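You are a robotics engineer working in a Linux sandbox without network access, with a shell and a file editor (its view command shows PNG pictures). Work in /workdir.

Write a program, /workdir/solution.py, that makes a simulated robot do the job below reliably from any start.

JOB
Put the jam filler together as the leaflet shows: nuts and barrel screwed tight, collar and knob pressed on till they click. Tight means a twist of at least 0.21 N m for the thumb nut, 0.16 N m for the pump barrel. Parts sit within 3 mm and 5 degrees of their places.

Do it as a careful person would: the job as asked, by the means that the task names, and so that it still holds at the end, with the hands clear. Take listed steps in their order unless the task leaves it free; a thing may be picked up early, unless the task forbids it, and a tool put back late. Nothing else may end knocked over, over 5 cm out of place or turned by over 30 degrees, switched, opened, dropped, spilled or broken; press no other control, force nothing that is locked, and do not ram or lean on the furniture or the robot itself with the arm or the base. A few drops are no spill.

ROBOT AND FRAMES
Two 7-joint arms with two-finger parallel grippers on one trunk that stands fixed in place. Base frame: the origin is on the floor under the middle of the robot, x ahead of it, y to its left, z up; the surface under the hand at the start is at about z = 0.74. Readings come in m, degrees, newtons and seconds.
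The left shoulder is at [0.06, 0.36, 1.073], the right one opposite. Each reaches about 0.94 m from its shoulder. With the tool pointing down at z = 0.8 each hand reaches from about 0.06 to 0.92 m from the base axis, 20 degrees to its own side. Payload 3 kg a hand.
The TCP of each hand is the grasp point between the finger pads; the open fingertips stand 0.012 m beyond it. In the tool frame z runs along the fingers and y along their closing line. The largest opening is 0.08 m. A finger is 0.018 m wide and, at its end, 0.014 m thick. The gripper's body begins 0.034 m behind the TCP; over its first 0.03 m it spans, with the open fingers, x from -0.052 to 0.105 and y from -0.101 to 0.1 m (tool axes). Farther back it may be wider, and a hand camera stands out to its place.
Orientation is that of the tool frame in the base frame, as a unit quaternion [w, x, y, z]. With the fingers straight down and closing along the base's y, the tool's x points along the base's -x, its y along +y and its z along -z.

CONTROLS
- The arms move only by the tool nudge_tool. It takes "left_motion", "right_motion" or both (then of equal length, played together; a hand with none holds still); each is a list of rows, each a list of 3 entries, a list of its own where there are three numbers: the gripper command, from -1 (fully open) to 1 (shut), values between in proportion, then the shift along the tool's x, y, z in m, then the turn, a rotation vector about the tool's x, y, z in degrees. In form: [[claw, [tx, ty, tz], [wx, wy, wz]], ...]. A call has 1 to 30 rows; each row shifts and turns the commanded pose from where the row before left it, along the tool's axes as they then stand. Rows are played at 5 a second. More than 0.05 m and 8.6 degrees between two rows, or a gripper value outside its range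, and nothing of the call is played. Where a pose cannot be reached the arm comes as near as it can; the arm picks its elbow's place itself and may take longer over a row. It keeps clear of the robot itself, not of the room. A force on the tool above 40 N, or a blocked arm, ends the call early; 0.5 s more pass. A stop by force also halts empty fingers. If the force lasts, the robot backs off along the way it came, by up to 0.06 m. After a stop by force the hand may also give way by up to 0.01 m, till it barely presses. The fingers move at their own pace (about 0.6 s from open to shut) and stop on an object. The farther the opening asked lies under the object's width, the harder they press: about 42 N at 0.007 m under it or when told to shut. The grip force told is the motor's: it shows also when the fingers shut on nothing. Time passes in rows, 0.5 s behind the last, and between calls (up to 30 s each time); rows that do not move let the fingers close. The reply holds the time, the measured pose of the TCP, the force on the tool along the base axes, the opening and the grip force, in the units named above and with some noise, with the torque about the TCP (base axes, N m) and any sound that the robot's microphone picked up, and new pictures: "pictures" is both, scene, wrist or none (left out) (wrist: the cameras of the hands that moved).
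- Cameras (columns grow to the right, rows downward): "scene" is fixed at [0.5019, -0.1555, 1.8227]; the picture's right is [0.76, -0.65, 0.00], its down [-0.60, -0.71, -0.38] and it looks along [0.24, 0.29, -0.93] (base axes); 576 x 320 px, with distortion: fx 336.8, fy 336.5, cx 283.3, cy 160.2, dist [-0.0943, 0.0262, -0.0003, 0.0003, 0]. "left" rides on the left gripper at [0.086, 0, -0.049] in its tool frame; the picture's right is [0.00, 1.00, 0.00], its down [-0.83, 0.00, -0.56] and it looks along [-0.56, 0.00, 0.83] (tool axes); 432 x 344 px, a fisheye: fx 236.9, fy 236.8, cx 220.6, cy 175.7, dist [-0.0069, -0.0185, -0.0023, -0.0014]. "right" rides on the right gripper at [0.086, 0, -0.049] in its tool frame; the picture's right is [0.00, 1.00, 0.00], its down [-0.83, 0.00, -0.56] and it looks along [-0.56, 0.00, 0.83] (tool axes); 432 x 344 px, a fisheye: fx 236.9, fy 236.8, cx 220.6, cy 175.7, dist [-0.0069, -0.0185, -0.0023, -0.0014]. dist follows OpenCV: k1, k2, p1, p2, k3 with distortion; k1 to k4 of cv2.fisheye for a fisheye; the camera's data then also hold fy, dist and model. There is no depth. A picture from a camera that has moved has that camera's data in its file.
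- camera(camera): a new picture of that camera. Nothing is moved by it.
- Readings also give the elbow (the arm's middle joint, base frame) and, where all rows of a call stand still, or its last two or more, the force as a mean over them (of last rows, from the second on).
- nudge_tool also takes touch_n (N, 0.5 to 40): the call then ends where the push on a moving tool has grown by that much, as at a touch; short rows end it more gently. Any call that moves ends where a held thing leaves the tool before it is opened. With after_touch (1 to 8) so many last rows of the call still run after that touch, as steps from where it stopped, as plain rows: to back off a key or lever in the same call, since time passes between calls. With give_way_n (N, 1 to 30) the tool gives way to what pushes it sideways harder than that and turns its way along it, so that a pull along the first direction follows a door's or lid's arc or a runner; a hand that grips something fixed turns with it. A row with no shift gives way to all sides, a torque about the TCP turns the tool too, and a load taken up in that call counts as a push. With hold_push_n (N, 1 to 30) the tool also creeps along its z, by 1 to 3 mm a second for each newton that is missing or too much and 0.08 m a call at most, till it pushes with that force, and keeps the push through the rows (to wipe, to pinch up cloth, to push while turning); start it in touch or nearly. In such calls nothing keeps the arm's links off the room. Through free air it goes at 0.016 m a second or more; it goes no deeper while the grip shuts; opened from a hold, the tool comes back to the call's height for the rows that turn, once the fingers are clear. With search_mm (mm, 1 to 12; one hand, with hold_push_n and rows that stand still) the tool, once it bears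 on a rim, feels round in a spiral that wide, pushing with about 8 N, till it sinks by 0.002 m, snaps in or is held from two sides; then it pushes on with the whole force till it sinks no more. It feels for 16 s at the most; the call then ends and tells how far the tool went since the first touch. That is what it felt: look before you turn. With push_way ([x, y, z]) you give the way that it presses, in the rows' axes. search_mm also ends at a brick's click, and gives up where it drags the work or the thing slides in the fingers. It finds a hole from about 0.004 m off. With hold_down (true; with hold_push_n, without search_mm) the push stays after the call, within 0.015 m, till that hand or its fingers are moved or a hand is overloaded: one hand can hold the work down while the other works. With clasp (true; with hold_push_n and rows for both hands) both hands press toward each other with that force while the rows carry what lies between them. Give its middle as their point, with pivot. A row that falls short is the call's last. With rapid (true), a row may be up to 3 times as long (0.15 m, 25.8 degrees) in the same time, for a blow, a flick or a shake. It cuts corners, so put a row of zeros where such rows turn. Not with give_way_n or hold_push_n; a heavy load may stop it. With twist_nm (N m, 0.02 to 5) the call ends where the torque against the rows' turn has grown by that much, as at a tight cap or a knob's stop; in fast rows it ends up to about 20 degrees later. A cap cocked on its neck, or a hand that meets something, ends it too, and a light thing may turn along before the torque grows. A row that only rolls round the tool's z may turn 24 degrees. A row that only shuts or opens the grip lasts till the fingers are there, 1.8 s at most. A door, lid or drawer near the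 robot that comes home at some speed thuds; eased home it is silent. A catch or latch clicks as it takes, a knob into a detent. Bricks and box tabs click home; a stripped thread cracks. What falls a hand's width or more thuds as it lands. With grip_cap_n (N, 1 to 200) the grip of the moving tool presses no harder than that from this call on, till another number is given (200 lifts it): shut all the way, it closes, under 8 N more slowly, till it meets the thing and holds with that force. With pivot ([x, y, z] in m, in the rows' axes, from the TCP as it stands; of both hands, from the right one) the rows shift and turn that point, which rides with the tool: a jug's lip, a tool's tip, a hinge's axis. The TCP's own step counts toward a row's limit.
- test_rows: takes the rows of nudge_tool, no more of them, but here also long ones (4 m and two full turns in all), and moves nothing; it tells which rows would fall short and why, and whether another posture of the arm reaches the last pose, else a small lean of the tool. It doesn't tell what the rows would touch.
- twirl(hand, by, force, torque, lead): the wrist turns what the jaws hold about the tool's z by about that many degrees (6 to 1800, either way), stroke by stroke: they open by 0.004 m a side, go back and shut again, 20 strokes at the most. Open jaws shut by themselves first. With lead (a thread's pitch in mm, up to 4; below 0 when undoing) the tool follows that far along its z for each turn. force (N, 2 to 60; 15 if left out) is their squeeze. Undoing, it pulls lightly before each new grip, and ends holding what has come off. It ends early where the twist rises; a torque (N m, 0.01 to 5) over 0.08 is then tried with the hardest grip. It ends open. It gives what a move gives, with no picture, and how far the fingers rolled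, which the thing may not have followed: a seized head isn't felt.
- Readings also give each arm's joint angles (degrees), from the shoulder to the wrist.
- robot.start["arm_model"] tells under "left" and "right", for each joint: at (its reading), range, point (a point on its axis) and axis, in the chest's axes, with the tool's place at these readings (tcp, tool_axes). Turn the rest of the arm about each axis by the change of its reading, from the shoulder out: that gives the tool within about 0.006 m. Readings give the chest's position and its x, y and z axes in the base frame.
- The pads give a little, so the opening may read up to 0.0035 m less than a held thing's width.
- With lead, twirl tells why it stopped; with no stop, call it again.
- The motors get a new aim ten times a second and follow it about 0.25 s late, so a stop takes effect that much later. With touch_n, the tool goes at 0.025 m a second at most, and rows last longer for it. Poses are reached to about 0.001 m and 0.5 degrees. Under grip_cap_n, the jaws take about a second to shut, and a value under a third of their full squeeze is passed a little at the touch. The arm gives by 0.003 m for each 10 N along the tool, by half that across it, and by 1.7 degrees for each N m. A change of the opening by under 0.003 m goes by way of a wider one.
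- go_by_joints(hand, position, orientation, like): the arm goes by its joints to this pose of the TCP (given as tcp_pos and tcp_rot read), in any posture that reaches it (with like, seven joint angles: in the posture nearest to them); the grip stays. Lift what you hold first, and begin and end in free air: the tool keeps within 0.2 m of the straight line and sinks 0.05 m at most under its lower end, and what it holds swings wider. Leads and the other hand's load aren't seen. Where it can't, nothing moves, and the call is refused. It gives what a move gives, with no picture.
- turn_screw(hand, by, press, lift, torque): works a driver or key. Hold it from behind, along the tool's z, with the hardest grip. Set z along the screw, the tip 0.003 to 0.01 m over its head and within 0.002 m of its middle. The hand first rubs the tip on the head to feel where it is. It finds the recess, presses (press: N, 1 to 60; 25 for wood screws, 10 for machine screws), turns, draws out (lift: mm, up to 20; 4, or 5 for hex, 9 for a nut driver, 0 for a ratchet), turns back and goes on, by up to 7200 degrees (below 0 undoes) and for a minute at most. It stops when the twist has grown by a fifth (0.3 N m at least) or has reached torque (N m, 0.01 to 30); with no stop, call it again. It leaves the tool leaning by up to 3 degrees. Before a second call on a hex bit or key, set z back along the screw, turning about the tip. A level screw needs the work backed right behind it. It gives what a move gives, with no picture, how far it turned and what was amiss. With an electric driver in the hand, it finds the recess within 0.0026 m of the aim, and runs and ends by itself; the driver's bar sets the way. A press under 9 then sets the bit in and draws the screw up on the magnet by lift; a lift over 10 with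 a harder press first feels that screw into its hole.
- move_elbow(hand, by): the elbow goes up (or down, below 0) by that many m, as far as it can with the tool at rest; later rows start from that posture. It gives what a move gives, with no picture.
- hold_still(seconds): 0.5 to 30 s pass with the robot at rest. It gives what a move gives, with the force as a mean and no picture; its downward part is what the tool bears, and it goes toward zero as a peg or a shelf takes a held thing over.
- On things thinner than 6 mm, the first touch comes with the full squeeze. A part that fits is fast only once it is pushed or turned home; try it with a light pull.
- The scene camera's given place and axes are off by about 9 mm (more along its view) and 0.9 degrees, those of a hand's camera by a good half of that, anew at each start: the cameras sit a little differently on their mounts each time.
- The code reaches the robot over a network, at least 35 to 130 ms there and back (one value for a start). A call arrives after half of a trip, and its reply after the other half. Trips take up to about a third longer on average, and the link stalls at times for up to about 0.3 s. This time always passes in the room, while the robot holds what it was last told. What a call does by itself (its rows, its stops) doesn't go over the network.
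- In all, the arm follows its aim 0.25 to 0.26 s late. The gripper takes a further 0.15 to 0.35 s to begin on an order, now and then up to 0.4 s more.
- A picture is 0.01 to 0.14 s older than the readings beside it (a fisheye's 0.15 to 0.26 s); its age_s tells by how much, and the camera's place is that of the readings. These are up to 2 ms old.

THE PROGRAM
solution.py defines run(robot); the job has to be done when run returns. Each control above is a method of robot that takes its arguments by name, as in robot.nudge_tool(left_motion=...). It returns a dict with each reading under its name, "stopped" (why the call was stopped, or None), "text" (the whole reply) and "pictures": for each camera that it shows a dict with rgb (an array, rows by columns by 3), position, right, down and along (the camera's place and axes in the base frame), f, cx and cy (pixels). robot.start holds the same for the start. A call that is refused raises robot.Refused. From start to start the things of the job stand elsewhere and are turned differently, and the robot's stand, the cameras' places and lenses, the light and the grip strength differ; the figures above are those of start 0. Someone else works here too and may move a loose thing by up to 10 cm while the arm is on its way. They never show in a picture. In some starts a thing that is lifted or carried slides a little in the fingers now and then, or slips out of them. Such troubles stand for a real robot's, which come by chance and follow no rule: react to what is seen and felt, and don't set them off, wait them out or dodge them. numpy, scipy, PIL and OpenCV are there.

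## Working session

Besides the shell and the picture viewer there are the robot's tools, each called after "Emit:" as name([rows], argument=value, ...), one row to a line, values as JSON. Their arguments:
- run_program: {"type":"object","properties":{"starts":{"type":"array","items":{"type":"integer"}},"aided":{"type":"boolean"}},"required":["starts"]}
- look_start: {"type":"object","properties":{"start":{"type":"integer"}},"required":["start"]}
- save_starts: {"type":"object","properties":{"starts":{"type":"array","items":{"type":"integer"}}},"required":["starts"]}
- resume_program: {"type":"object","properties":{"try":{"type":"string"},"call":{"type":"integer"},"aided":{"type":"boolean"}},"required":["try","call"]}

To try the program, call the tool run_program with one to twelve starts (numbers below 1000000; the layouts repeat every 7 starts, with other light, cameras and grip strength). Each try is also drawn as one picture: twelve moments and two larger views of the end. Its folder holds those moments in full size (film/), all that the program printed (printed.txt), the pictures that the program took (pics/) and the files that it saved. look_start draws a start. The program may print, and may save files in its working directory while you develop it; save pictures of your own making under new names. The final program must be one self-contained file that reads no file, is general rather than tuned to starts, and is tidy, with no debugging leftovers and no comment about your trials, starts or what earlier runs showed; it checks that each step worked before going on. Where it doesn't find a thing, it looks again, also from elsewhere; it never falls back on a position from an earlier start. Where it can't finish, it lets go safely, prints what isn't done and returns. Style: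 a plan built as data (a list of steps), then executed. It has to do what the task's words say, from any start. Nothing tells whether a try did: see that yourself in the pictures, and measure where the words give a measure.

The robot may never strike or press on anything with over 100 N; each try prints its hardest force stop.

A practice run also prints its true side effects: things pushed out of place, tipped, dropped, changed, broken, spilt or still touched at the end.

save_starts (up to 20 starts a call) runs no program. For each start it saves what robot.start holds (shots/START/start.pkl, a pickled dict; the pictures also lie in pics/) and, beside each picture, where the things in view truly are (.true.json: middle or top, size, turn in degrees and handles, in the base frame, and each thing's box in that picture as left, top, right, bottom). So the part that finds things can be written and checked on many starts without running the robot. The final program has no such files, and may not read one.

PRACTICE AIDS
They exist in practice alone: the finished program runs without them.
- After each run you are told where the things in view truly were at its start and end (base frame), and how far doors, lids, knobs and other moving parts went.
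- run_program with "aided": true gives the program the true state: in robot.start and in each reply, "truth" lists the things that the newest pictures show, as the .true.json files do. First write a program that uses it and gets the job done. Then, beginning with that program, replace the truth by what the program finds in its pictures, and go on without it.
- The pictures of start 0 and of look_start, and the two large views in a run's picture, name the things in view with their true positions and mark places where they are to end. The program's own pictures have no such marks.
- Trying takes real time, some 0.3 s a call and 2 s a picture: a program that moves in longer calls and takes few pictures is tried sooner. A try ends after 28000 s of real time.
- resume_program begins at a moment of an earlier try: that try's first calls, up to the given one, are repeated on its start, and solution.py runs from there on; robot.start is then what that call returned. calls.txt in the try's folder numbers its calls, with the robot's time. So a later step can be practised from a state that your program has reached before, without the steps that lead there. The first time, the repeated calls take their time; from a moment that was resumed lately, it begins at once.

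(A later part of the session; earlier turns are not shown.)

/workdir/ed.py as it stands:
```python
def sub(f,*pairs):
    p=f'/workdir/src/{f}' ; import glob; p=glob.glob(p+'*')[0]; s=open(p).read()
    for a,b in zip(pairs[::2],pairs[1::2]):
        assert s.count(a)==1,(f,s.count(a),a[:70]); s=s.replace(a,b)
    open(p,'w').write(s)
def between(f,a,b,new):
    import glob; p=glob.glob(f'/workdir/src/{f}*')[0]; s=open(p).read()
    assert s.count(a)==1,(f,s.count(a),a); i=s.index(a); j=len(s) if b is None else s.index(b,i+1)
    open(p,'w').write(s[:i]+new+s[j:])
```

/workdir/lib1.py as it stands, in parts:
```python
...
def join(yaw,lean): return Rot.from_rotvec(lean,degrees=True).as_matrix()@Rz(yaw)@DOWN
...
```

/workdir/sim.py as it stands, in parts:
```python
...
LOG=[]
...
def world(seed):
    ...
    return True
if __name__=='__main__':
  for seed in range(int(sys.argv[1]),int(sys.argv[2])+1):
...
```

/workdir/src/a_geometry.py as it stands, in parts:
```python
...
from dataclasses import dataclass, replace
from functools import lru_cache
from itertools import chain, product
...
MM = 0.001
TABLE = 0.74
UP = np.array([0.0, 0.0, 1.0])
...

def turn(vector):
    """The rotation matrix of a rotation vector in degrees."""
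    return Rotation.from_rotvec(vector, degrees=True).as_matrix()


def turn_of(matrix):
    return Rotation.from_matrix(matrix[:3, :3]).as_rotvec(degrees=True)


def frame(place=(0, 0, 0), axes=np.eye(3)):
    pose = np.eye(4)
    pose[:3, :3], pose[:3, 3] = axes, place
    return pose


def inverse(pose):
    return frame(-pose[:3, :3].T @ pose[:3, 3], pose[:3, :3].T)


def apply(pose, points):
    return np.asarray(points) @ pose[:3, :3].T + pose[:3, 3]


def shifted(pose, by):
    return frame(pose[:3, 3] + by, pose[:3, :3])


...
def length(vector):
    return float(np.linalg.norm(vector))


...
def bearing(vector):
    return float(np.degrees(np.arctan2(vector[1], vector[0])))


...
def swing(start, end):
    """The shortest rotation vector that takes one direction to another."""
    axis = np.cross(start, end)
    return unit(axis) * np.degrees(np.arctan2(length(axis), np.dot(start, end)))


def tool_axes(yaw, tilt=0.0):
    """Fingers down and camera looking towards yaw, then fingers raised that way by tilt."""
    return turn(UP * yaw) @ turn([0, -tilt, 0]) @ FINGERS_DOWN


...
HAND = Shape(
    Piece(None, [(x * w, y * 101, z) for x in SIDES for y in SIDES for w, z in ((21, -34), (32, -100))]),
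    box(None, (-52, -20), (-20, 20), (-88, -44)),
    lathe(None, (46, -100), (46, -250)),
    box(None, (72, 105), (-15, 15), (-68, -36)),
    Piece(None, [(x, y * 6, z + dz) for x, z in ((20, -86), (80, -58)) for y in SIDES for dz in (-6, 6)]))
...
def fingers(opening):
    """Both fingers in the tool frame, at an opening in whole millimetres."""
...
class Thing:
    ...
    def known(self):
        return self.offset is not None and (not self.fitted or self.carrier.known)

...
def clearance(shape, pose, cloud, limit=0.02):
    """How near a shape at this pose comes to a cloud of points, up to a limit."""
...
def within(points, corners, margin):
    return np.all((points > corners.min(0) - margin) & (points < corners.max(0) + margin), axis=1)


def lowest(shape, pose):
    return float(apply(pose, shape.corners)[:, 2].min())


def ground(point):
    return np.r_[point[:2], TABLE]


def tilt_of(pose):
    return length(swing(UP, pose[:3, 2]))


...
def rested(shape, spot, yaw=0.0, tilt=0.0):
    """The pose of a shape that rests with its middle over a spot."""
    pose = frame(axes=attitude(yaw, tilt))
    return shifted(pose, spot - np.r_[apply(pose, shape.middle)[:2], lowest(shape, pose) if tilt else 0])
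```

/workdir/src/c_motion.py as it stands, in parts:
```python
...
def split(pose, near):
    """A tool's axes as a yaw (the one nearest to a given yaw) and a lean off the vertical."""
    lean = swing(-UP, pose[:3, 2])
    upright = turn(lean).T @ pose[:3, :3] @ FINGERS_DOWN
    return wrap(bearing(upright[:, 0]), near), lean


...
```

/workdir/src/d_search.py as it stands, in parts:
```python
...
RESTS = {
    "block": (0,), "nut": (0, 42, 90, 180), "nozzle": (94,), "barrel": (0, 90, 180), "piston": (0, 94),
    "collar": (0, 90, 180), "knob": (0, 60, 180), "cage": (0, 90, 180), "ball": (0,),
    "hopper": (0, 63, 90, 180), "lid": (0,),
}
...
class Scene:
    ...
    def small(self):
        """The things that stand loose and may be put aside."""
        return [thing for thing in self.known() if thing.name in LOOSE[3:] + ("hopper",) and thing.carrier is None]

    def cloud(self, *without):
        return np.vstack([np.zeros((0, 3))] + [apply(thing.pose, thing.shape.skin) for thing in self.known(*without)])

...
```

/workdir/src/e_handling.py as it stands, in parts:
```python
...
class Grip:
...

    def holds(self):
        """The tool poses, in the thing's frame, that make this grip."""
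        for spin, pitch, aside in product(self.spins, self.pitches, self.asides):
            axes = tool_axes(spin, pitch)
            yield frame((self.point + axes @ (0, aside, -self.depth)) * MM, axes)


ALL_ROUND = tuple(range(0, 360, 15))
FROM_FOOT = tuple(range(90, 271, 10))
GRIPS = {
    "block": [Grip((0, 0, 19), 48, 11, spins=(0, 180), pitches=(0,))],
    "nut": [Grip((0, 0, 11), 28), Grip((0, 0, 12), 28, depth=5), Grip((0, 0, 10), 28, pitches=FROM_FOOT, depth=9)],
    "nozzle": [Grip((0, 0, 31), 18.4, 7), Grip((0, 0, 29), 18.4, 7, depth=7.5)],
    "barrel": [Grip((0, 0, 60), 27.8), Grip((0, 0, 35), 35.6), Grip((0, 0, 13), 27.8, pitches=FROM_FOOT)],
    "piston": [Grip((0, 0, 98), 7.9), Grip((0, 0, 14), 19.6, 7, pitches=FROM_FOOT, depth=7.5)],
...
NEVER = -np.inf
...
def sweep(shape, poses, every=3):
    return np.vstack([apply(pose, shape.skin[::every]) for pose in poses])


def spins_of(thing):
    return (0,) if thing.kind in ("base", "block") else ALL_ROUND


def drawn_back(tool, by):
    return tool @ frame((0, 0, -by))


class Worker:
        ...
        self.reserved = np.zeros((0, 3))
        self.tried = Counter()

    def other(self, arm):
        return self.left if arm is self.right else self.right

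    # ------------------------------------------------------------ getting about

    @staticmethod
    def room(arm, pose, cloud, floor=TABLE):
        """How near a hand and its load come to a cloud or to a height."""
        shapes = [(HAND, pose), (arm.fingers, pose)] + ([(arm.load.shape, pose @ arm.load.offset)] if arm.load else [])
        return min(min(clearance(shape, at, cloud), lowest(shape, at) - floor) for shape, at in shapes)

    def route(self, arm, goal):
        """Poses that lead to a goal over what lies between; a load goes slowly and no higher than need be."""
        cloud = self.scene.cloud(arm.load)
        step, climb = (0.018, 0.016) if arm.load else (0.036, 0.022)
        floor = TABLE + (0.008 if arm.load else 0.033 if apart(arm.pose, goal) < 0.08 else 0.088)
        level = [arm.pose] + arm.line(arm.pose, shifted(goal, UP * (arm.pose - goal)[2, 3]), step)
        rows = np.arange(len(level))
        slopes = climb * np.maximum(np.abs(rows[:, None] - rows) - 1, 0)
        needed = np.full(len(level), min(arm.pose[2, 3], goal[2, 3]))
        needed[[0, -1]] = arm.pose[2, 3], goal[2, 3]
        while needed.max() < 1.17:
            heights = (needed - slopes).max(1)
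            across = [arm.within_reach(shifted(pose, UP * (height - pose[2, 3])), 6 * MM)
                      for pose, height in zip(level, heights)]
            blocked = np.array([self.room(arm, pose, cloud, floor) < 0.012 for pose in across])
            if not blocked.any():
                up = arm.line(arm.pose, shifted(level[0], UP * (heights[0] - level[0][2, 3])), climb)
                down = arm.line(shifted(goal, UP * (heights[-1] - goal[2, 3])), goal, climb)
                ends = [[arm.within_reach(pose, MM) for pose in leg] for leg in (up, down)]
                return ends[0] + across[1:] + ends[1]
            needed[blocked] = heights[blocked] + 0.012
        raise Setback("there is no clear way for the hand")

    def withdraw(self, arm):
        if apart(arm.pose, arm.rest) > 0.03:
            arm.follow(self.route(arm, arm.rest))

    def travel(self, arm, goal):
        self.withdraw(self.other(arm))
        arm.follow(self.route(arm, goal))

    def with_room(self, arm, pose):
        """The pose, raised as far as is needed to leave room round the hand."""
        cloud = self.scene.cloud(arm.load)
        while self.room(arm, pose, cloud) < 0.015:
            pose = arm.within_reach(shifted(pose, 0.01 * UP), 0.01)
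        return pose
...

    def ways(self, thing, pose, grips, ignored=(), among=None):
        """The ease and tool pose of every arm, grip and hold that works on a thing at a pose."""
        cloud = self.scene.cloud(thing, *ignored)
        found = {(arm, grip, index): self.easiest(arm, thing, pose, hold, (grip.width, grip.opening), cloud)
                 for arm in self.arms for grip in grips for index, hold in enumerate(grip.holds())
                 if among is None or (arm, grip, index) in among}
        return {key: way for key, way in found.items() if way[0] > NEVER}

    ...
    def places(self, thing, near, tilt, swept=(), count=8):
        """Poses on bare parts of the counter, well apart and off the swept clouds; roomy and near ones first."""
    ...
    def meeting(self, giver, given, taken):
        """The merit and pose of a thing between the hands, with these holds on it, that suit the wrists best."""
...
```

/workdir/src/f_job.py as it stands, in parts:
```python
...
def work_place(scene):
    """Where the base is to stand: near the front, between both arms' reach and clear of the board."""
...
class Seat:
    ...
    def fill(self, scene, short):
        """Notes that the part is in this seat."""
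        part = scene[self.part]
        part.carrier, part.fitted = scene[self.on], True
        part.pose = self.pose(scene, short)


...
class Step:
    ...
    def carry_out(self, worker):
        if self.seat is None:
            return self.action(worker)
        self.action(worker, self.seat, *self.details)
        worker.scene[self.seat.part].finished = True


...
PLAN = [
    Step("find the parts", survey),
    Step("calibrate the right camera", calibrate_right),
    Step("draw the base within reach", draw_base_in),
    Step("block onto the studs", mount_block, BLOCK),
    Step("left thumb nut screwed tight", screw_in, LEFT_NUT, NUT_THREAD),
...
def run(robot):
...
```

```bash
cd /workdir && cat > sim2.py <<'E'
"""recovery planning for tumbled parts: python3 sim2.py regex [n] [v]"""
from sim import *
import re, traceback
from multiprocessing import Pool
def prepared(seed,upto):
    W=world(seed); sc=W.scene; sc['base'].pose=work_place(sc)
    for t in sc.small():
        if clearance(t.shape,t.pose,sweep(sc['base'].shape,[sc['base'].pose]))<0.012: t.pose=W.places(t,ground(t.middle),0)[0]
    for n,st in enumerate(PLAN[:upto]):
        if st.seat: st.seat.fill(sc,0); sc[st.seat.part].finished=True
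    if upto>8 and not sc['hopper'].fitted: sc['hopper'].pose=rested(sc['hopper'].shape,np.array([0.64,-0.25,TABLE]))
    for a in W.arms: a.pose=a.rest
    return W
def one(a):
    n,tilt,seed=a; rng=np.random.default_rng(seed*100+n); st=PLAN[n]; W=prepared(seed%7,n); sc=W.scene; t=sc[st.seat.part]
    src=ground(t.middle); dst=ground(st.seat.pose(sc)[:3,3])
    for _ in range(300):
        spot=src+(dst-src)*rng.uniform(0,0.6)+np.r_[rng.normal(0,0.04,2),0]
        pose=rested(t.shape,spot,rng.uniform(0,360),tilt)
        for z in (0,0.006,0.012):
            p=shifted(pose,z*UP); ok=min([clearance(o.shape,o.pose,apply(p,t.shape.skin)) for o in sc.known(t)]+[clearance(t.shape,p,sc.cloud(t))])>-0.0005
            if ok: break
        if ok and spot[0]>0.57: break
    t.pose=p; LOG.clear(); t0=time.time()
    try: st.carry_out(W); r='ok'
    except Setback as e: r=f'FAIL {e}'
    except Exception: r='CRASH '+traceback.format_exc()[-700:]
    return f"{t.name} {tilt} s{seed} at {(t.last_pose if 0 else p)[:3,3].round(3)} {time.time()-t0:.0f}s {r} | "+'; '.join(l.replace('choose ','').replace(t.name+' ','') for l in LOG if l.startswith(('stop','turn','aside','REACH')+(('choose','meet') if len(sys.argv)>3 else ())))
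if __name__=='__main__':
    N=int(sys.argv[2]) if len(sys.argv)>2 else 2
    jobs=[(n,tilt,s+3*n) for n,st in enumerate(PLAN) if st.seat for tilt in RESTS[st.seat.part.split()[-1]] for s in range(N) if re.search(sys.argv[1],f'{st.seat.part} {tilt}$')]
    for r in Pool(2).imap(one,jobs): print(r,flush=True)
E
timeout 570 python3 sim2.py 'left n|barrel|piston|knob' 2 2>&1 | cut -c1-330
```

```text
left nut 0 s12 at [0.764 0.457 0.74 ] 6s ok | 
left nut 0 s13 at [0.799 0.347 0.74 ] 6s ok | 
left nut 42 s12 at [0.768 0.455 0.745] 2s ok | 
left nut 42 s13 at [0.794 0.346 0.745] 4s ok | 
left nut 90 s12 at [0.771 0.454 0.754] 137s ok | stopover 0 False -inf; stopover 42 [ 0.7115 -0.021   0.7454] 45.0
left nut 90 s13 at [0.792 0.345 0.754] 148s ok | stopover 0 False -inf; stopover 42 [ 0.7001 -0.0615  0.7454] 42.6
left nut 180 s12 at [0.764 0.457 0.755] 71s FAIL no hand can take the left nut to its place | stopover 0 False -inf
left nut 180 s13 at [0.799 0.347 0.755] 71s FAIL no hand can take the left nut to its place | stopover 0 False -inf
left nozzle 94 s18 at [0.653 0.114 0.764] 13s FAIL no hand can take the left nozzle to its place | stopover 94 False -inf
left nozzle 94 s19 at [ 0.796 -0.002  0.758] 13s FAIL no hand can take the left nozzle to its place | stopover 94 False -inf
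barrel 0 s24 at [ 0.809 -0.033  0.746] 5s ok | 
barrel 0 s25 at [ 0.91  -0.092  0.746] 35s FAIL no hand can take the barrel to its place | stopover 0 False -inf
barrel 90 s24 at [ 0.855 -0.046  0.764] 62s ok | stopover 0 False -inf; turn over right 1 46.0 10; aside hopper [ 0.8428 -0.1647  0.746 ] [ 0.618  -0.2506  0.74  ]
barrel 90 s25 at [ 0.903 -0.087  0.77 ] 75s ok | stopover 0 False -inf; stopover 90 [ 0.6475 -0.2538  0.7578] 41.9; aside hopper [ 0.8756 -0.2318  0.746 ] [ 0.678  -0.3238  0.74  ]
barrel 180 s24 at [ 0.809 -0.033  0.821] 57s FAIL no hand can take the barrel to its place | stopover 0 False -inf
barrel 180 s25 at [ 0.91  -0.092  0.821] 44s FAIL no hand can take the barrel to its place | stopover 0 False -inf
piston 0 s27 at [ 0.856 -0.077  0.746] 2s ok | 
piston 0 s28 at [0.801 0.066 0.74 ] 5s ok | 
piston 94 s27 at [0.862 0.01  0.758] 46s FAIL no hand can take the piston to its place | stopover 0 False -inf; stopover 94 False -inf
piston 94 s28 at [0.857 0.066 0.752] 46s FAIL no hand can take the piston to its place | stopover 0 False -inf; stopover 94 False -inf
knob 0 s33 at [ 0.675 -0.059  0.74 ] 10s ok | 
knob 0 s34 at [ 0.594 -0.075  0.74 ] 11s ok | 
knob 60 s33 at [ 0.688 -0.063  0.747] 5s ok | 
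knob 60 s34 at [ 0.6   -0.063  0.747] 2s ok | 
knob 180 s33 at [ 0.675 -0.059  0.771] 76s FAIL no hand can take the knob to its place | stopover 0 False -inf
knob 180 s34 at [ 0.594 -0.075  0.771] 75s FAIL no hand can take the knob to its place | stopover 0 False -inf
```

```bash
cd /workdir && cat > o10.py <<'E'
from sim2 import *
def put(W,name,spot,yaw,tilt,z=0):
    t=W.scene[name]; t.pose=shifted(rested(t.shape,np.array([*spot,TABLE]),yaw,tilt),z*UP); return t
def lst(W,t,pose,ign=()):
    g=GRIPS[t.kind]
    return [(k[0].side[0],g.index(k[1]),k[1].pitches[k[2]//len(k[1].asides)],round(float(v[0]))) for k,v in W.ways(t,pose,g,ign).items()]
if __name__=='__main__':
    W=prepared(5,4); t=put(W,'left nut',(0.764,0.457),0,180)
    print(lst(W,t,t.pose))
    W=prepared(5,11); t=put(W,'knob',(0.675,-0.059),0,180)
    print(lst(W,t,t.pose))
    g=GRIPS['knob']; spot=W.places(t,np.array([0.645,-0.1,TABLE]),0)[0]
    offers={k:v for k,v in W.ways(t,spot,g).items()}; print(lst(W,t,spot))
    picks=W.ways(t,t.pose,g)
    for key,(e,tool) in list(picks.items())[:30]:
        given=inverse(t.pose)@tool; giver=key[0]; width=key[1].width
        leaving=[drawn_back(given,by) for by in (0,0.015,0.03,0.06)]
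        cloud=np.vstack([sweep(HAND,leaving,2),sweep(fingers(round(width)),[given],1),sweep(fingers(round(width)+12),leaving,1)])
        out=[]
        for (arm,grip,index),spin in product(offers,(0,90)):
            if arm is giver or grip.pitches[index] not in (0,20,-20): continue
            taken=frame(axes=turn(UP*(bearing(given[:3,1])+spin)))@list(grip.holds())[index]
            coming=[drawn_back(taken,by) for by in (0,0.015,0.03,0.06)]
            tips=min(clearance(fingers(round(grip.width)),taken,cloud),*[clearance(fingers(grip.opening),tool,cloud) for tool in coming])
            body=min(clearance(HAND,tool,cloud) for tool in coming)
            out.append((grip.pitches[index],spin,round(tips*1e3),round(body*1e3),round(float(W.meeting(giver,given,taken)[0]),1)))
        print(giver.side,key[1].pitches[key[2]],out)
E
python3 o10.py 2>&1 | cut -c1-400
```

```text
[('l', 2, 180, 23)]
[('l', 1, 130, 18), ('l', 1, 140, 20), ('l', 1, 150, 21), ('l', 1, 160, 22), ('l', 1, 170, 24), ('l', 1, 180, 25), ('l', 1, 190, 24), ('l', 1, 200, 23), ('l', 1, 210, 15), ('r', 1, 130, 19), ('r', 1, 140, 20), ('r', 1, 150, 21), ('r', 1, 160, 23), ('r', 1, 170, 24), ('r', 1, 180, 25), ('r', 1, 190, 24), ('r', 1, 200, 23), ('r', 1, 210, 15)]
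[('l', 0, -50, 16), ('l', 0, -40, 20), ('l', 0, -30, 21), ('l', 0, -20, 22), ('l', 0, -10, 24), ('l', 0, 0, 25), ('l', 0, 10, 24), ('l', 0, 20, 23), ('l', 0, 30, 11), ('r', 0, -50, 18), ('r', 0, -40, 21), ('r', 0, -30, 22), ('r', 0, -20, 23), ('r', 0, -10, 24), ('r', 0, 0, 25), ('r', 0, 10, 24), ('r', 0, 20, 22), ('r', 0, 30, 11)]
left 130 [(-20, 0, 7, 20, -0.1), (-20, 90, -3, 20, 0.1), (0, 0, 7, 20, -0.1), (0, 90, -3, 20, 0.0), (20, 0, 7, 20, 0.1), (20, 90, -4, 20, 0.1)]
left 140 [(-20, 0, 6, 20, -0.2), (-20, 90, -4, 20, 0.1), (0, 0, 9, 20, -0.2), (0, 90, -3, 20, 0.1), (20, 0, 6, 20, -0.1), (20, 90, -3, 20, 0.0)]
left 150 [(-20, 0, 7, 20, -0.3), (-20, 90, -3, 20, 0.0), (0, 0, 7, 20, -0.4), (0, 90, -2, 20, 0.1), (20, 0, 7, 20, -0.2), (20, 90, -2, 20, 0.0)]
left 160 [(-20, 0, 7, 20, -0.5), (-20, 90, -2, 20, 0.1), (0, 0, 7, 20, -0.6), (0, 90, -2, 20, 0.0), (20, 0, 7, 20, -0.4), (20, 90, 0, 20, -0.0)]
left 170 [(-20, 0, 8, 20, -0.6), (-20, 90, -2, 20, 0.1), (0, 0, 8, 20, -0.7), (0, 90, 0, 20, 0.0), (20, 0, 8, 20, -0.5), (20, 90, -1, 20, -0.7)]
left 180 [(-20, 0, 9, 20, -0.8), (-20, 90, -1, 20, 0.0), (0, 0, 9, 20, -0.9), (0, 90, 1, 20, -0.0), (20, 0, 9, 20, -0.7), (20, 90, -1, 20, -0.8)]
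left 190 [(-20, 0, 8, 20, -1.1), (-20, 90, 0, 20, 0.0), (0, 0, 8, 20, -1.6), (0, 90, 0, 20, -0.7), (20, 0, 8, 20, -0.8), (20, 90, -1, 20, -0.9)]
left 200 [(-20, 0, 7, 20, -1.5), (-20, 90, 0, 20, -0.0), (0, 0, 7, 20, -2.3), (0, 90, -2, 20, -0.8), (20, 0, 7, 20, -0.9), (20, 90, -1, 20, -1.2)]
left 210 [(-20, 0, 7, 20, -1.9), (-20, 90, -2, 20, -0.7), (0, 0, 7, 20, -2.2), (0, 90, -2, 20, -0.9), (20, 0, 7, 20, -1.4), (20, 90, -3, 1, -1.2)]
right 130 [(-20, 0, 7, 20, -0.5), (-20, 90, -3, 20, 0.1), (0, 0, 7, 20, -0.9), (0, 90, -3, 20, 0.0), (20, 0, 7, 20, -1.3), (20, 90, -4, 20, 0.1)]
right 140 [(-20, 0, 6, 20, -0.5), (-20, 90, -4, 20, 0.1), (0, 0, 9, 20, -0.8), (0, 90, -3, 20, 0.1), (20, 0, 6, 20, -1.4), (20, 90, -3, 20, 0.0)]
right 150 [(-20, 0, 7, 20, -0.5), (-20, 90, -3, 20, 0.0), (0, 0, 7, 20, -0.8), (0, 90, -2, 20, 0.1), (20, 0, 7, 20, -1.5), (20, 90, -2, 20, 0.0)]
right 160 [(-20, 0, 7, 20, -0.5), (-20, 90, -2, 20, 0.1), (0, 0, 7, 20, -0.8), (0, 90, -2, 20, 0.0), (20, 0, 7, 20, -1.4), (20, 90, 0, 20, -0.0)]
right 170 [(-20, 0, 8, 20, -0.5), (-20, 90, -2, 20, 0.1), (0, 0, 8, 20, -0.9), (0, 90, 0, 20, 0.0), (20, 0, 8, 20, -1.7), (20, 90, -1, 20, -0.7)]
right 180 [(-20, 0, 9, 20, -0.6), (-20, 90, -1, 20, 0.0), (0, 0, 9, 20, -0.9), (0, 90, 1, 20, -0.0), (20, 0, 9, 20, -2.3), (20, 90, -1, 20, -0.8)]
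right 190 [(-20, 0, 8, 20, -0.5), (-20, 90, 0, 20, 0.0), (0, 0, 8, 20, -0.8), (0, 90, 0, 20, -0.7), (20, 0, 8, 20, -1.2), (20, 90, -1, 20, -0.9)]
right 200 [(-20, 0, 7, 20, -0.4), (-20, 90, 0, 20, -0.0), (0, 0, 7, 20, -0.7), (0, 90, -2, 20, -0.8), (20, 0, 7, 20, -0.9), (20, 90, -1, 20, -1.2)]
right 210 [(-20, 0, 7, 20, -0.2), (-20, 90, -2, 20, -0.7), (0, 0, 7, 20, -0.5), (0, 90, -2, 20, -0.9), (20, 0, 7, 20, -1.0), (20, 90, -3, 1, -1.2)]
```

```bash
cd /workdir && python3 - <<'E'
from ed import *
sub('a_','''    return length(swing(UP, pose[:3, 2]))
''','''    return float(np.degrees(np.arccos(np.clip(pose[2, 2], -1, 1))))
''')
between('e_','    @staticmethod\n    def ease(','    def ways(','''    @staticmethod
    def ease(arm, tool, widths, clouds=None, leeway=0.0):
        """How much room and reach a hand has on coming down to a pose; NEVER if too little.

        The clouds are the things around and the thing itself; without them only the counter counts.
        """
        lean, askew = 180 - tilt_of(tool), abs(tool[2, 1])
        if lean > 52 + 4 * leeway / MM or askew > 0.25:
            return NEVER
        winding, slack = arm.winding(tool), min(arm.slack(tool), arm.slack(shifted(tool, 0.04 * UP)))
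        if not -180 < winding < 95 or slack < 4 * MM - leeway:
            return NEVER
        shut, wide = (fingers(round(width)) for width in widths)
        body, tips = lowest(HAND, tool) - TABLE, lowest(wide, tool) - TABLE
        for rise in (0, 0.015, 0.03, 0.05, 0.08):
            pose = shifted(tool, rise * UP)
            if clouds:
                body = min(body, *[clearance(HAND, pose, cloud) for cloud in clouds])
                tips = min(tips, *[clearance(shape, pose, clouds[0], 5 * MM) for shape in (wide, shut)[:1 if rise else 2]])
            if body < 4 * MM - leeway or tips < 0.7 * MM - leeway:
                return NEVER
        room = (min(body, 0.015) + min(tips, 0.004) + min(slack, 0.012) / 2) / MM
        return room - 0.1 * lean - 10 * askew - 0.015 * abs(winding)

    def easiest(self, arm, thing, pose, hold, widths, cloud, leeway=0.0):
        """The ease and pose of the best way to have this hold on a thing at a pose."""
        clouds = cloud, apply(pose, thing.shape.skin)
        hopes = [(self.ease(arm, tool, widths, None, leeway), tool) for tool in pose @ spins_of(thing) @ hold]
        best = NEVER, None
        for hope, tool in sorted(hopes, key=first, reverse=True):
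            if hope > best[0] + 0.3:
                best = max(best, (self.ease(arm, tool, widths, clouds, leeway), tool), key=first)
        return best

''')
sub('e_','''    return (0,) if thing.kind in ("base", "block") else ALL_ROUND
''','''    """The turns about its own axis that leave a thing as it is."""
    return SPINS[:1] if thing.kind in ("base", "block") else SPINS
''','''FROM_FOOT = tuple''','''SPINS = np.array([frame(axes=turn(UP * spin)) for spin in ALL_ROUND])
FROM_FOOT = tuple''','''        cloud = self.scene.cloud(thing, *ignored)
''','''        cloud = self.scene.cloud(thing, *ignored)
        cloud = cloud[within(cloud, pose[None, :3, 3], 0.3)]
''','''for index, hold in enumerate(grip.holds())''','''for index, hold in enumerate(grip.holds)''','''list(grip.holds())[index]''','''grip.holds[index]''')
between('e_','    def holds(self):','ALL_ROUND = ','''    @cached_property
    def holds(self):
        """The tool poses, in the thing's frame, that make this grip."""
        ways = [(tool_axes(spin, pitch), aside) for spin, pitch, aside in product(self.spins, self.pitches, self.asides)]
        return [frame((self.point + axes @ (0, aside, -self.depth)) * MM, axes) for axes, aside in ways]


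''')
sub('a_','from functools import lru_cache','from functools import cached_property, lru_cache')
between('a_','def turn(vector):','def turn_of','''def turn(vector):
    """The rotation matrix of a rotation vector in degrees."""
    return cv2.Rodrigues(np.radians(np.asarray(vector, float)))[0]


''')
E
cat > o11.py <<'E'
from sim2 import *
import cProfile,pstats
cProfile.run("print(one((11,180,33)))",'tmp/prof'); pstats.Stats('tmp/prof').sort_stats('cumtime').print_stats(22)
E
python3 o11.py | cut -c1-170
```

```text
knob 180 s33 at [ 0.675 -0.059  0.771] 21s ok | stopover 0 False -inf; turn over right 1 52.4 0
Tue Dec 22 01:57:04 2026    tmp/prof

         5232597 function calls (5230706 primitive calls) in 22.087 seconds

   Ordered by: cumulative time
   List reduced from 376 to 22 due to restriction <22>

   ncalls  tottime  percall  cumtime  percall filename:lineno(function)
        1    0.000    0.000   22.087   22.087 {built-in method builtins.exec}
        1    0.000    0.000   22.087   22.087 <string>:1(<module>)
        1    0.000    0.000   22.086   22.086 /workdir/sim2.py:14(one)
        1    0.000    0.000   20.646   20.646 /workdir/src/f_job.py:332(carry_out)
        1    0.000    0.000   20.646   20.646 /workdir/src/f_job.py:254(put_in)
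        1    0.000    0.000   20.598   20.598 /workdir/src/f_job.py:167(__init__)
      3/1    0.000    0.000   20.598   20.598 /workdir/src/e_handling.py:310(fetch)
        1    0.000    0.000   17.742   17.742 /workdir/src/e_handling.py:401(restand)
       23    0.032    0.001   14.092    0.613 /workdir/src/e_handling.py:198(ways)
     1292    0.108    0.000   14.076    0.011 /workdir/src/e_handling.py:188(easiest)
    31868    0.457    0.000   13.893    0.000 /workdir/src/e_handling.py:164(ease)
    12826    2.954    0.000    9.838    0.001 /workdir/src/a_geometry.py:323(clearance)
        1    0.001    0.001    8.837    8.837 /workdir/src/e_handling.py:414(stopover)
        1    0.001    0.001    8.779    8.779 /workdir/src/e_handling.py:462(turn_over)
       18    0.049    0.003    5.982    0.332 /workdir/src/e_handling.py:442(takeover)
    20867    0.063    0.000    5.890    0.000 /workdir/src/c_motion.py:59(winding)
    20894    0.074    0.000    5.657    0.000 /workdir/src/c_motion.py:55(yaw_for)
    20965    0.449    0.000    5.412    0.000 /workdir/src/c_motion.py:5(split)
    70744    2.239    0.000    5.242    0.000 /workdir/src/a_geometry.py:336(within)
    20965    0.386    0.000    4.201    0.000 /workdir/src/a_geometry.py:90(swing)
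      216    0.226    0.001    3.365    0.016 /workdir/src/e_handling.py:428(meeting)
   331009    2.910    0.000    2.910    0.000 {method 'reduce' of 'numpy.ufunc' objects}
```

```bash
cd /workdir && ls && wc -l src/* && cat build.py && cat src/a_geometry.py
```

```text
build.py
ed.py
exp
geo.py
h1.py
h2.py
lg
lib0.py
lib1.py
m1.py
m2.py
m3.py
m4.py
meas.py
o1.py
o10.py
o11.py
o2.py
o3.py
o4.py
o5.py
o6.py
o7.py
o8.py
o9.py
off.py
pics
runs
shots
sim.py
sim2.py
solution.py
src
start0
t1.py
t2.py
t3.py
t4.py
t5.py
tmp
   360 src/a_geometry.py
   310 src/b_vision.py
   151 src/c_motion.py
   244 src/d_search.py
   509 src/e_handling.py
   450 src/f_job.py
    98 src/z_dev.py
  2122 total
"""build.py final | dev [--state file] [--last n] [--exp file]"""
import sys,glob,argparse
a=argparse.ArgumentParser(); a.add_argument('mode'); a.add_argument('--state'); a.add_argument('--last',type=int,default=99); a.add_argument('--exp'); a.add_argument('--skip',default=''); a=a.parse_args()
src=''.join(open(f).read() for f in sorted(glob.glob('/workdir/src/[a-y]_*.py')))
if a.mode=='final':
    src='\n'.join(l for l in src.split('\n') if not l.rstrip().endswith('#DEV'))
else:
    src+=open('/workdir/src/z_dev.py').read()
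    st=open(a.state).read() if a.state else 'None'
    src+=f"\nSTATE = {st}\nLAST = {a.last}\nSKIP = [{a.skip}]\n"
    if a.state: print('resume at call',eval(st)['calls'])
    if a.exp: src+=open(a.exp).read()
compile(src,'solution.py','exec'); open('/workdir/solution.py','w').write(src)
"""Puts the jam filler together in the order of its leaflet.

Every thing is modelled as a few convex pieces. The same model serves to find a thing in
the hand cameras' pictures (by its outline) and to keep the hands clear of it. The job
is the list PLAN at the end of this file; run() works through it and checks each step.
Shapes are written in millimetres, everything else is in metres, degrees and newtons.
"""
import copy
import re
from collections import Counter
from dataclasses import dataclass, replace
from functools import cached_property, lru_cache
from itertools import chain, product

import cv2
import numpy as np
from scipy.spatial import ConvexHull, cKDTree
from scipy.spatial.transform import Rotation

MM = 0.001
TABLE = 0.74
UP = np.array([0.0, 0.0, 1.0])
FINGERS_DOWN = np.diag([-1.0, 1.0, -1.0])


class Setback(Exception):
    """Something did not go as planned; the step may be tried again."""


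# ---------------------------------------------------------------- poses (4 x 4 matrices)

def turn(vector):
    """The rotation matrix of a rotation vector in degrees."""
    return cv2.Rodrigues(np.radians(np.asarray(vector, float)))[0]


def turn_of(matrix):
    return Rotation.from_matrix(matrix[:3, :3]).as_rotvec(degrees=True)


def frame(place=(0, 0, 0), axes=np.eye(3)):
    pose = np.eye(4)
    pose[:3, :3], pose[:3, 3] = axes, place
    return pose


def inverse(pose):
    return frame(-pose[:3, :3].T @ pose[:3, 3], pose[:3, :3].T)


def apply(pose, points):
    return np.asarray(points) @ pose[:3, :3].T + pose[:3, 3]


def shifted(pose, by):
    return frame(pose[:3, 3] + by, pose[:3, :3])


def spun(pose, angle, about=None, axis=UP):
    """The pose turned about an axis through a point (its own origin if none is given)."""
    about = pose[:3, 3] if about is None else about
    rotation = turn(np.asarray(axis) * angle)
    return frame(about + rotation @ (pose[:3, 3] - about), rotation @ pose[:3, :3])


def first(pair):
    return pair[0]


def length(vector):
    return float(np.linalg.norm(vector))


def unit(vector):
    return vector / np.maximum(np.linalg.norm(vector, axis=-1, keepdims=True), 1e-12)


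def bearing(vector):
    return float(np.degrees(np.arctan2(vector[1], vector[0])))


def heading(angle):
    return np.array([np.cos(np.radians(angle)), np.sin(np.radians(angle)), 0.0])


def wrap(angle, middle=0.0):
    return middle + (angle - middle + 180) % 360 - 180


def swing(start, end):
    """The shortest rotation vector that takes one direction to another."""
    axis = np.cross(start, end)
    return unit(axis) * np.degrees(np.arctan2(length(axis), np.dot(start, end)))


def tool_axes(yaw, tilt=0.0):
    """Fingers down and camera looking towards yaw, then fingers raised that way by tilt."""
    return turn(UP * yaw) @ turn([0, -tilt, 0]) @ FINGERS_DOWN


# ---------------------------------------------------------------- shapes

class Piece:
    """A convex solid, or a flat mark on one. Its tone says how its outline shows."""

    def __init__(self, tone, points, solid=True):
        self.tone = tone
        self.points = np.asarray(points, float) * MM
        self.middle = self.points.mean(0)
        self.radius = float(np.linalg.norm(self.points - self.middle, axis=1).max())
        self.hull = ConvexHull(self.points) if solid else None
        self.planes = np.unique(self.hull.equations.round(6), axis=0) if solid else None

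    def skin(self, spacing):
        """Points spread over the solid's surface."""
        patches = []
        for a, b, c in self.points[self.hull.simplices]:
            n = int(max(length(b - a), length(c - a), length(c - b)) / spacing) + 1
            i, j = np.nonzero(np.add.outer(np.arange(n + 1), np.arange(n + 1)) <= n)
            patches.append(a + np.outer(i / n, b - a) + np.outer(j / n, c - a))
        return np.vstack(patches)

    def gap(self, points):
        """A lower bound of each point's distance from the solid, negative inside it."""
        return (points @ self.planes[:, :3].T + self.planes[:, 3]).max(1)

    def crossing(self, eye, points):
        """Where the lines from the eye (0) to the points (1) enter and leave the solid."""
        slope = (points - eye) @ self.planes[:, :3].T
        height = self.planes[:, :3] @ eye + self.planes[:, 3]
        share = -height / np.where(np.abs(slope) < 1e-12, 1e-12, slope)
        return np.where(slope < 0, share, 0).max(1), np.where(slope >= 0, share, 99).min(1)


def rings(profile, at=(0, 0), forward=False):
    """Circles (radius, height) round an upright axis, or round one that points along -y."""
    angle = np.linspace(0, 2 * np.pi, 36, endpoint=False)
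    x, y, z = np.hstack([[r * np.cos(angle), r * np.sin(angle), np.full(36, h)] for r, h in profile])
    return np.c_[x + at[0], -z, y + at[1]] if forward else np.c_[x + at[0], y + at[1], z]


def lathe(tone, *profile, **where):
    return Piece(tone, rings(profile, **where))


def disc(tone, radius, height, **where):
    return Piece(tone, rings([(radius, height + 0.05)], **where), solid=False)


def box(tone, xs, ys, zs):
    return Piece(tone, list(product(xs, ys, zs)), solid=len(zs) > 1)


class Shape:
    """Pieces in one frame: the origin is in the middle of the foot, z points up."""

    def __init__(self, *pieces):
        self.pieces = pieces
        self.solids = [piece for piece in pieces if piece.hull is not None]
        self.corners = np.vstack([piece.points for piece in self.solids])
        self.middle = (self.corners.min(0) + self.corners.max(0)) / 2
        self.radius = float(np.linalg.norm(self.corners - self.middle, axis=1).max())
        self.height = float(self.corners[:, 2].max())
        self._skin = None

    def joined(self, other, offset):
        return Shape(*self.pieces, *[Piece(piece.tone, apply(offset, piece.points) / MM, piece.hull is not None)
                                     for piece in other.pieces])

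    @property
    def skin(self):
        if self._skin is None:
            points = np.vstack([self.corners] + [[piece.middle, *piece.skin(3 * MM)] for piece in self.solids])
            self._skin = points[np.unique(np.round(points / (4 * MM)), axis=0, return_index=True)[1]]
        return self._skin


SIDES = (-1, 1)
SHAPES = {
    "base": Shape(
        box("dark", (-119.5, 119.5), (-64.5, 64.5), (2.6, 11.7)),
        box("red", (-75.3, 75.3), (-60.2, -19.8), (11.9,)),
        *[lathe(None, (12, 12), (12, 39.2), at=(82 * s, 25)) for s in SIDES],
        *[lathe("steel", (4, 39.2), (4, 88), (3, 89), at=(82 * s, 25)) for s in SIDES]),
    "block": Shape(
        box(None, (-95, 95), (-24, 24), (0, 31.7)),
        box("faint", (-95.2, 95.2), (-24.1, 24.1), (31.75,)),
        disc("blue", 20.9, 31.8, at=(-36, 0)),
        disc("unblue", 14.6, 31.8, at=(-36, 0)),
        disc("dim", 14.2, 31.8, at=(36, 0)),
        *[disc("dim", 4.5, 31.8, at=(82 * s, 0)) for s in SIDES],
        *[lathe("steel", (9.8, 24), (9.8, 42), at=(45 * s, 15.8), forward=True) for s in SIDES]),
    "board": Shape(
        box("yellow", (-125, 125), (-95, 95), (1, 6)),
        lathe(None, (13.7, 6), (13.7, 20), at=(-90, 55)),
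        lathe(None, (9, 0), (9, 12), at=(75, -57)),
        *[box(None, (u - 11, u + 11), (v - 3, v + 3), (6, 23))
          for u in (-85, -15) for v in (-70, -12)]),
    "nut": Shape(
        lathe("dark", (13.5, 5), (14, 5.8), (14, 13.8), (13.2, 14.7)),
        lathe("dark", (8, 0), (8, 5)),
        disc("faint", 7.8, 0),
        *[disc("dark", 4.2, z) for z in (0, 14.7)]),
    "nozzle": Shape(
        lathe("steel", (5.8, 0), (5.8, 17.5)),
        lathe("red", (8.4, 17.3), (9.2, 18.3), (9.2, 37), (8.4, 38)),
        lathe("steel", (3.5, 38), (3.5, 82), (2.4, 92)),
        disc("dim", 1.7, 92)),
    "barrel": Shape(
        lathe("steel", (13.9, 0), (13.9, 26.5)),
        lathe("steel", (17, 26), (17.8, 27.5), (17.8, 43), (17, 44)),
        lathe("steel", (13.9, 44), (13.9, 75)),
        disc("dim", 11.1, 75)),
    "piston": Shape(
        lathe("steel", (9.8, 0), (9.8, 24)),
        lathe("steel", (3.95, 24), (3.95, 111), (3.2, 112))),
    "collar": Shape(
        lathe("green", (18.4, 0), (18.4, 15.9)),
        disc("dim", 14.2, 0),
        disc("dim", 5.2, 15.9)),
    "knob": Shape(
        lathe("red", (8.3, 0), (8.3, 15.4)),
        lathe("red", (16.5, 15.4), (18.5, 17.4), (18.5, 27.3), (15.5, 29.3), (8, 30.8)),
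        disc("dim", 4.2, 0)),
    "cage": Shape(
        lathe("blue", (13.7, 0), (13.7, 36.3)),
        disc("dim", 6, 0),
        disc("dim", 11, 36.3)),
    "ball": Shape(
        lathe("steel", *[(9 * np.sin(a), 9 - 9 * np.cos(a)) for a in np.linspace(0.15, 3, 13)])),
    "hopper": Shape(
        lathe("steel", (17.7, 0), (17.7, 22)),
        lathe("steel", (17.7, 22), (48, 58.5), (48, 100.2)),
        disc("steel", 44.8, 100.2)),
    "lid": Shape(
        lathe(None, (44, 0), (44, 8)),
        lathe(None, (49.9, 8), (49.9, 10.4)),
        disc("faint", 49.9, 10.4),
        lathe("blue", (7.5, 10.5), (7.5, 22.5)),
        lathe("blue", (11.5, 22.5), (11.5, 32.8), (9, 33.6))),
}

HAND = Shape(
    Piece(None, [(x * w, y * 101, z) for x in SIDES for y in SIDES for w, z in ((21, -34), (32, -100))]),
    box(None, (-52, -20), (-20, 20), (-88, -44)),
    lathe(None, (46, -100), (46, -250)),
    box(None, (72, 105), (-15, 15), (-68, -36)),
    Piece(None, [(x, y * 6, z + dz) for x, z in ((20, -86), (80, -58)) for y in SIDES for dz in (-6, 6)]))
PALM = Shape(HAND.pieces[0])


@lru_cache(maxsize=None)
def fingers(opening):
    """Both fingers in the tool frame, at an opening in whole millimetres."""
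    half, pieces = opening / 2, []
    for side in SIDES:
        pieces.append(box(None, (-9, 9), (side * half, side * (half + 14)), (-11, 12)))
        pieces.append(Piece(None, [(x * w, side * (half + y), z) for x in SIDES for w, y, z in (
            (9, 7, -11), (9, 15, -11), (10.5, 4, -36), (10.5, 27, -36), (10.5, 27, -26))]))
    return Shape(*pieces)


class Thing:
    """A thing and where it is believed to be: in the room, or relative to what carries it.

    It is fitted once it is in its seat, and finished once it is fast there and has been checked.
    """

    def __init__(self, name, kind):
        self.name, self.kind, self.shape = name, kind, SHAPES[kind]
        self.carrier = None
        self.offset = None
        self.fitted = False
        self.finished = False
        self.views = []
        self.merit = 1.0
        self.last_pose = None

    @property
    def known(self):
        return self.offset is not None and (not self.fitted or self.carrier.known)

    @property
    def pose(self):
        return self.offset if self.carrier is None else self.carrier.pose @ self.offset

    @pose.setter
    def pose(self, pose):
        self.offset = pose if self.carrier is None else inverse(self.carrier.pose) @ pose

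    @property
    def place(self):
        return self.pose[:3, 3]

    @property
    def middle(self):
        return apply(self.pose, self.shape.middle)

    @property
    def lost(self):
        return self.offset is None and self.last_pose is not None

    def lose(self):
        self.last_pose = self.pose
        self.carrier, self.offset, self.fitted, self.finished, self.views = None, None, False, False, []

    def found(self, pose, merit):
        """Notes a search's result. A thing that had not moved after all is known to show badly."""
        unmoved = self.lost and length((pose - self.last_pose)[:3, 3]) < 4 * MM
        self.pose, self.views, self.merit = pose, [], min(self.merit, merit) / 2 if unmoved else merit

    def attach(self, carrier):
        pose = self.pose
        self.carrier = carrier
        self.pose = pose

    @property
    def root(self):
        """The loose thing that this one is fixed to, or itself."""
        return self.carrier.root if self.fitted else self


def clearance(shape, pose, cloud, limit=0.02):
    """How near a shape at this pose comes to a cloud of points, up to a limit."""
    corners = apply(pose, shape.corners)
    near = cloud[cloud[:, 2] > corners[:, 2].min() - limit]
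    local = apply(inverse(pose), near[within(near, corners, limit)])
    least = limit
    for piece in shape.solids:
        inside = within(local, piece.points, limit)
        if inside.any():
            least = min(least, float(piece.gap(local[inside]).min()))
    return least


def within(points, corners, margin):
    return np.all((points > corners.min(0) - margin) & (points < corners.max(0) + margin), axis=1)


def lowest(shape, pose):
    return float(apply(pose, shape.corners)[:, 2].min())


def ground(point):
    return np.r_[point[:2], TABLE]


def tilt_of(pose):
    return float(np.degrees(np.arccos(np.clip(pose[2, 2], -1, 1))))


def attitude(yaw, tilt):
    """The axes of a thing whose top is tilted towards yaw."""
    return turn(UP * yaw) @ turn([0, tilt, 0])


def rested(shape, spot, yaw=0.0, tilt=0.0):
    """The pose of a shape that rests with its middle over a spot."""
    pose = frame(axes=attitude(yaw, tilt))
    return shifted(pose, spot - np.r_[apply(pose, shape.middle)[:2], lowest(shape, pose) if tilt else 0])
```

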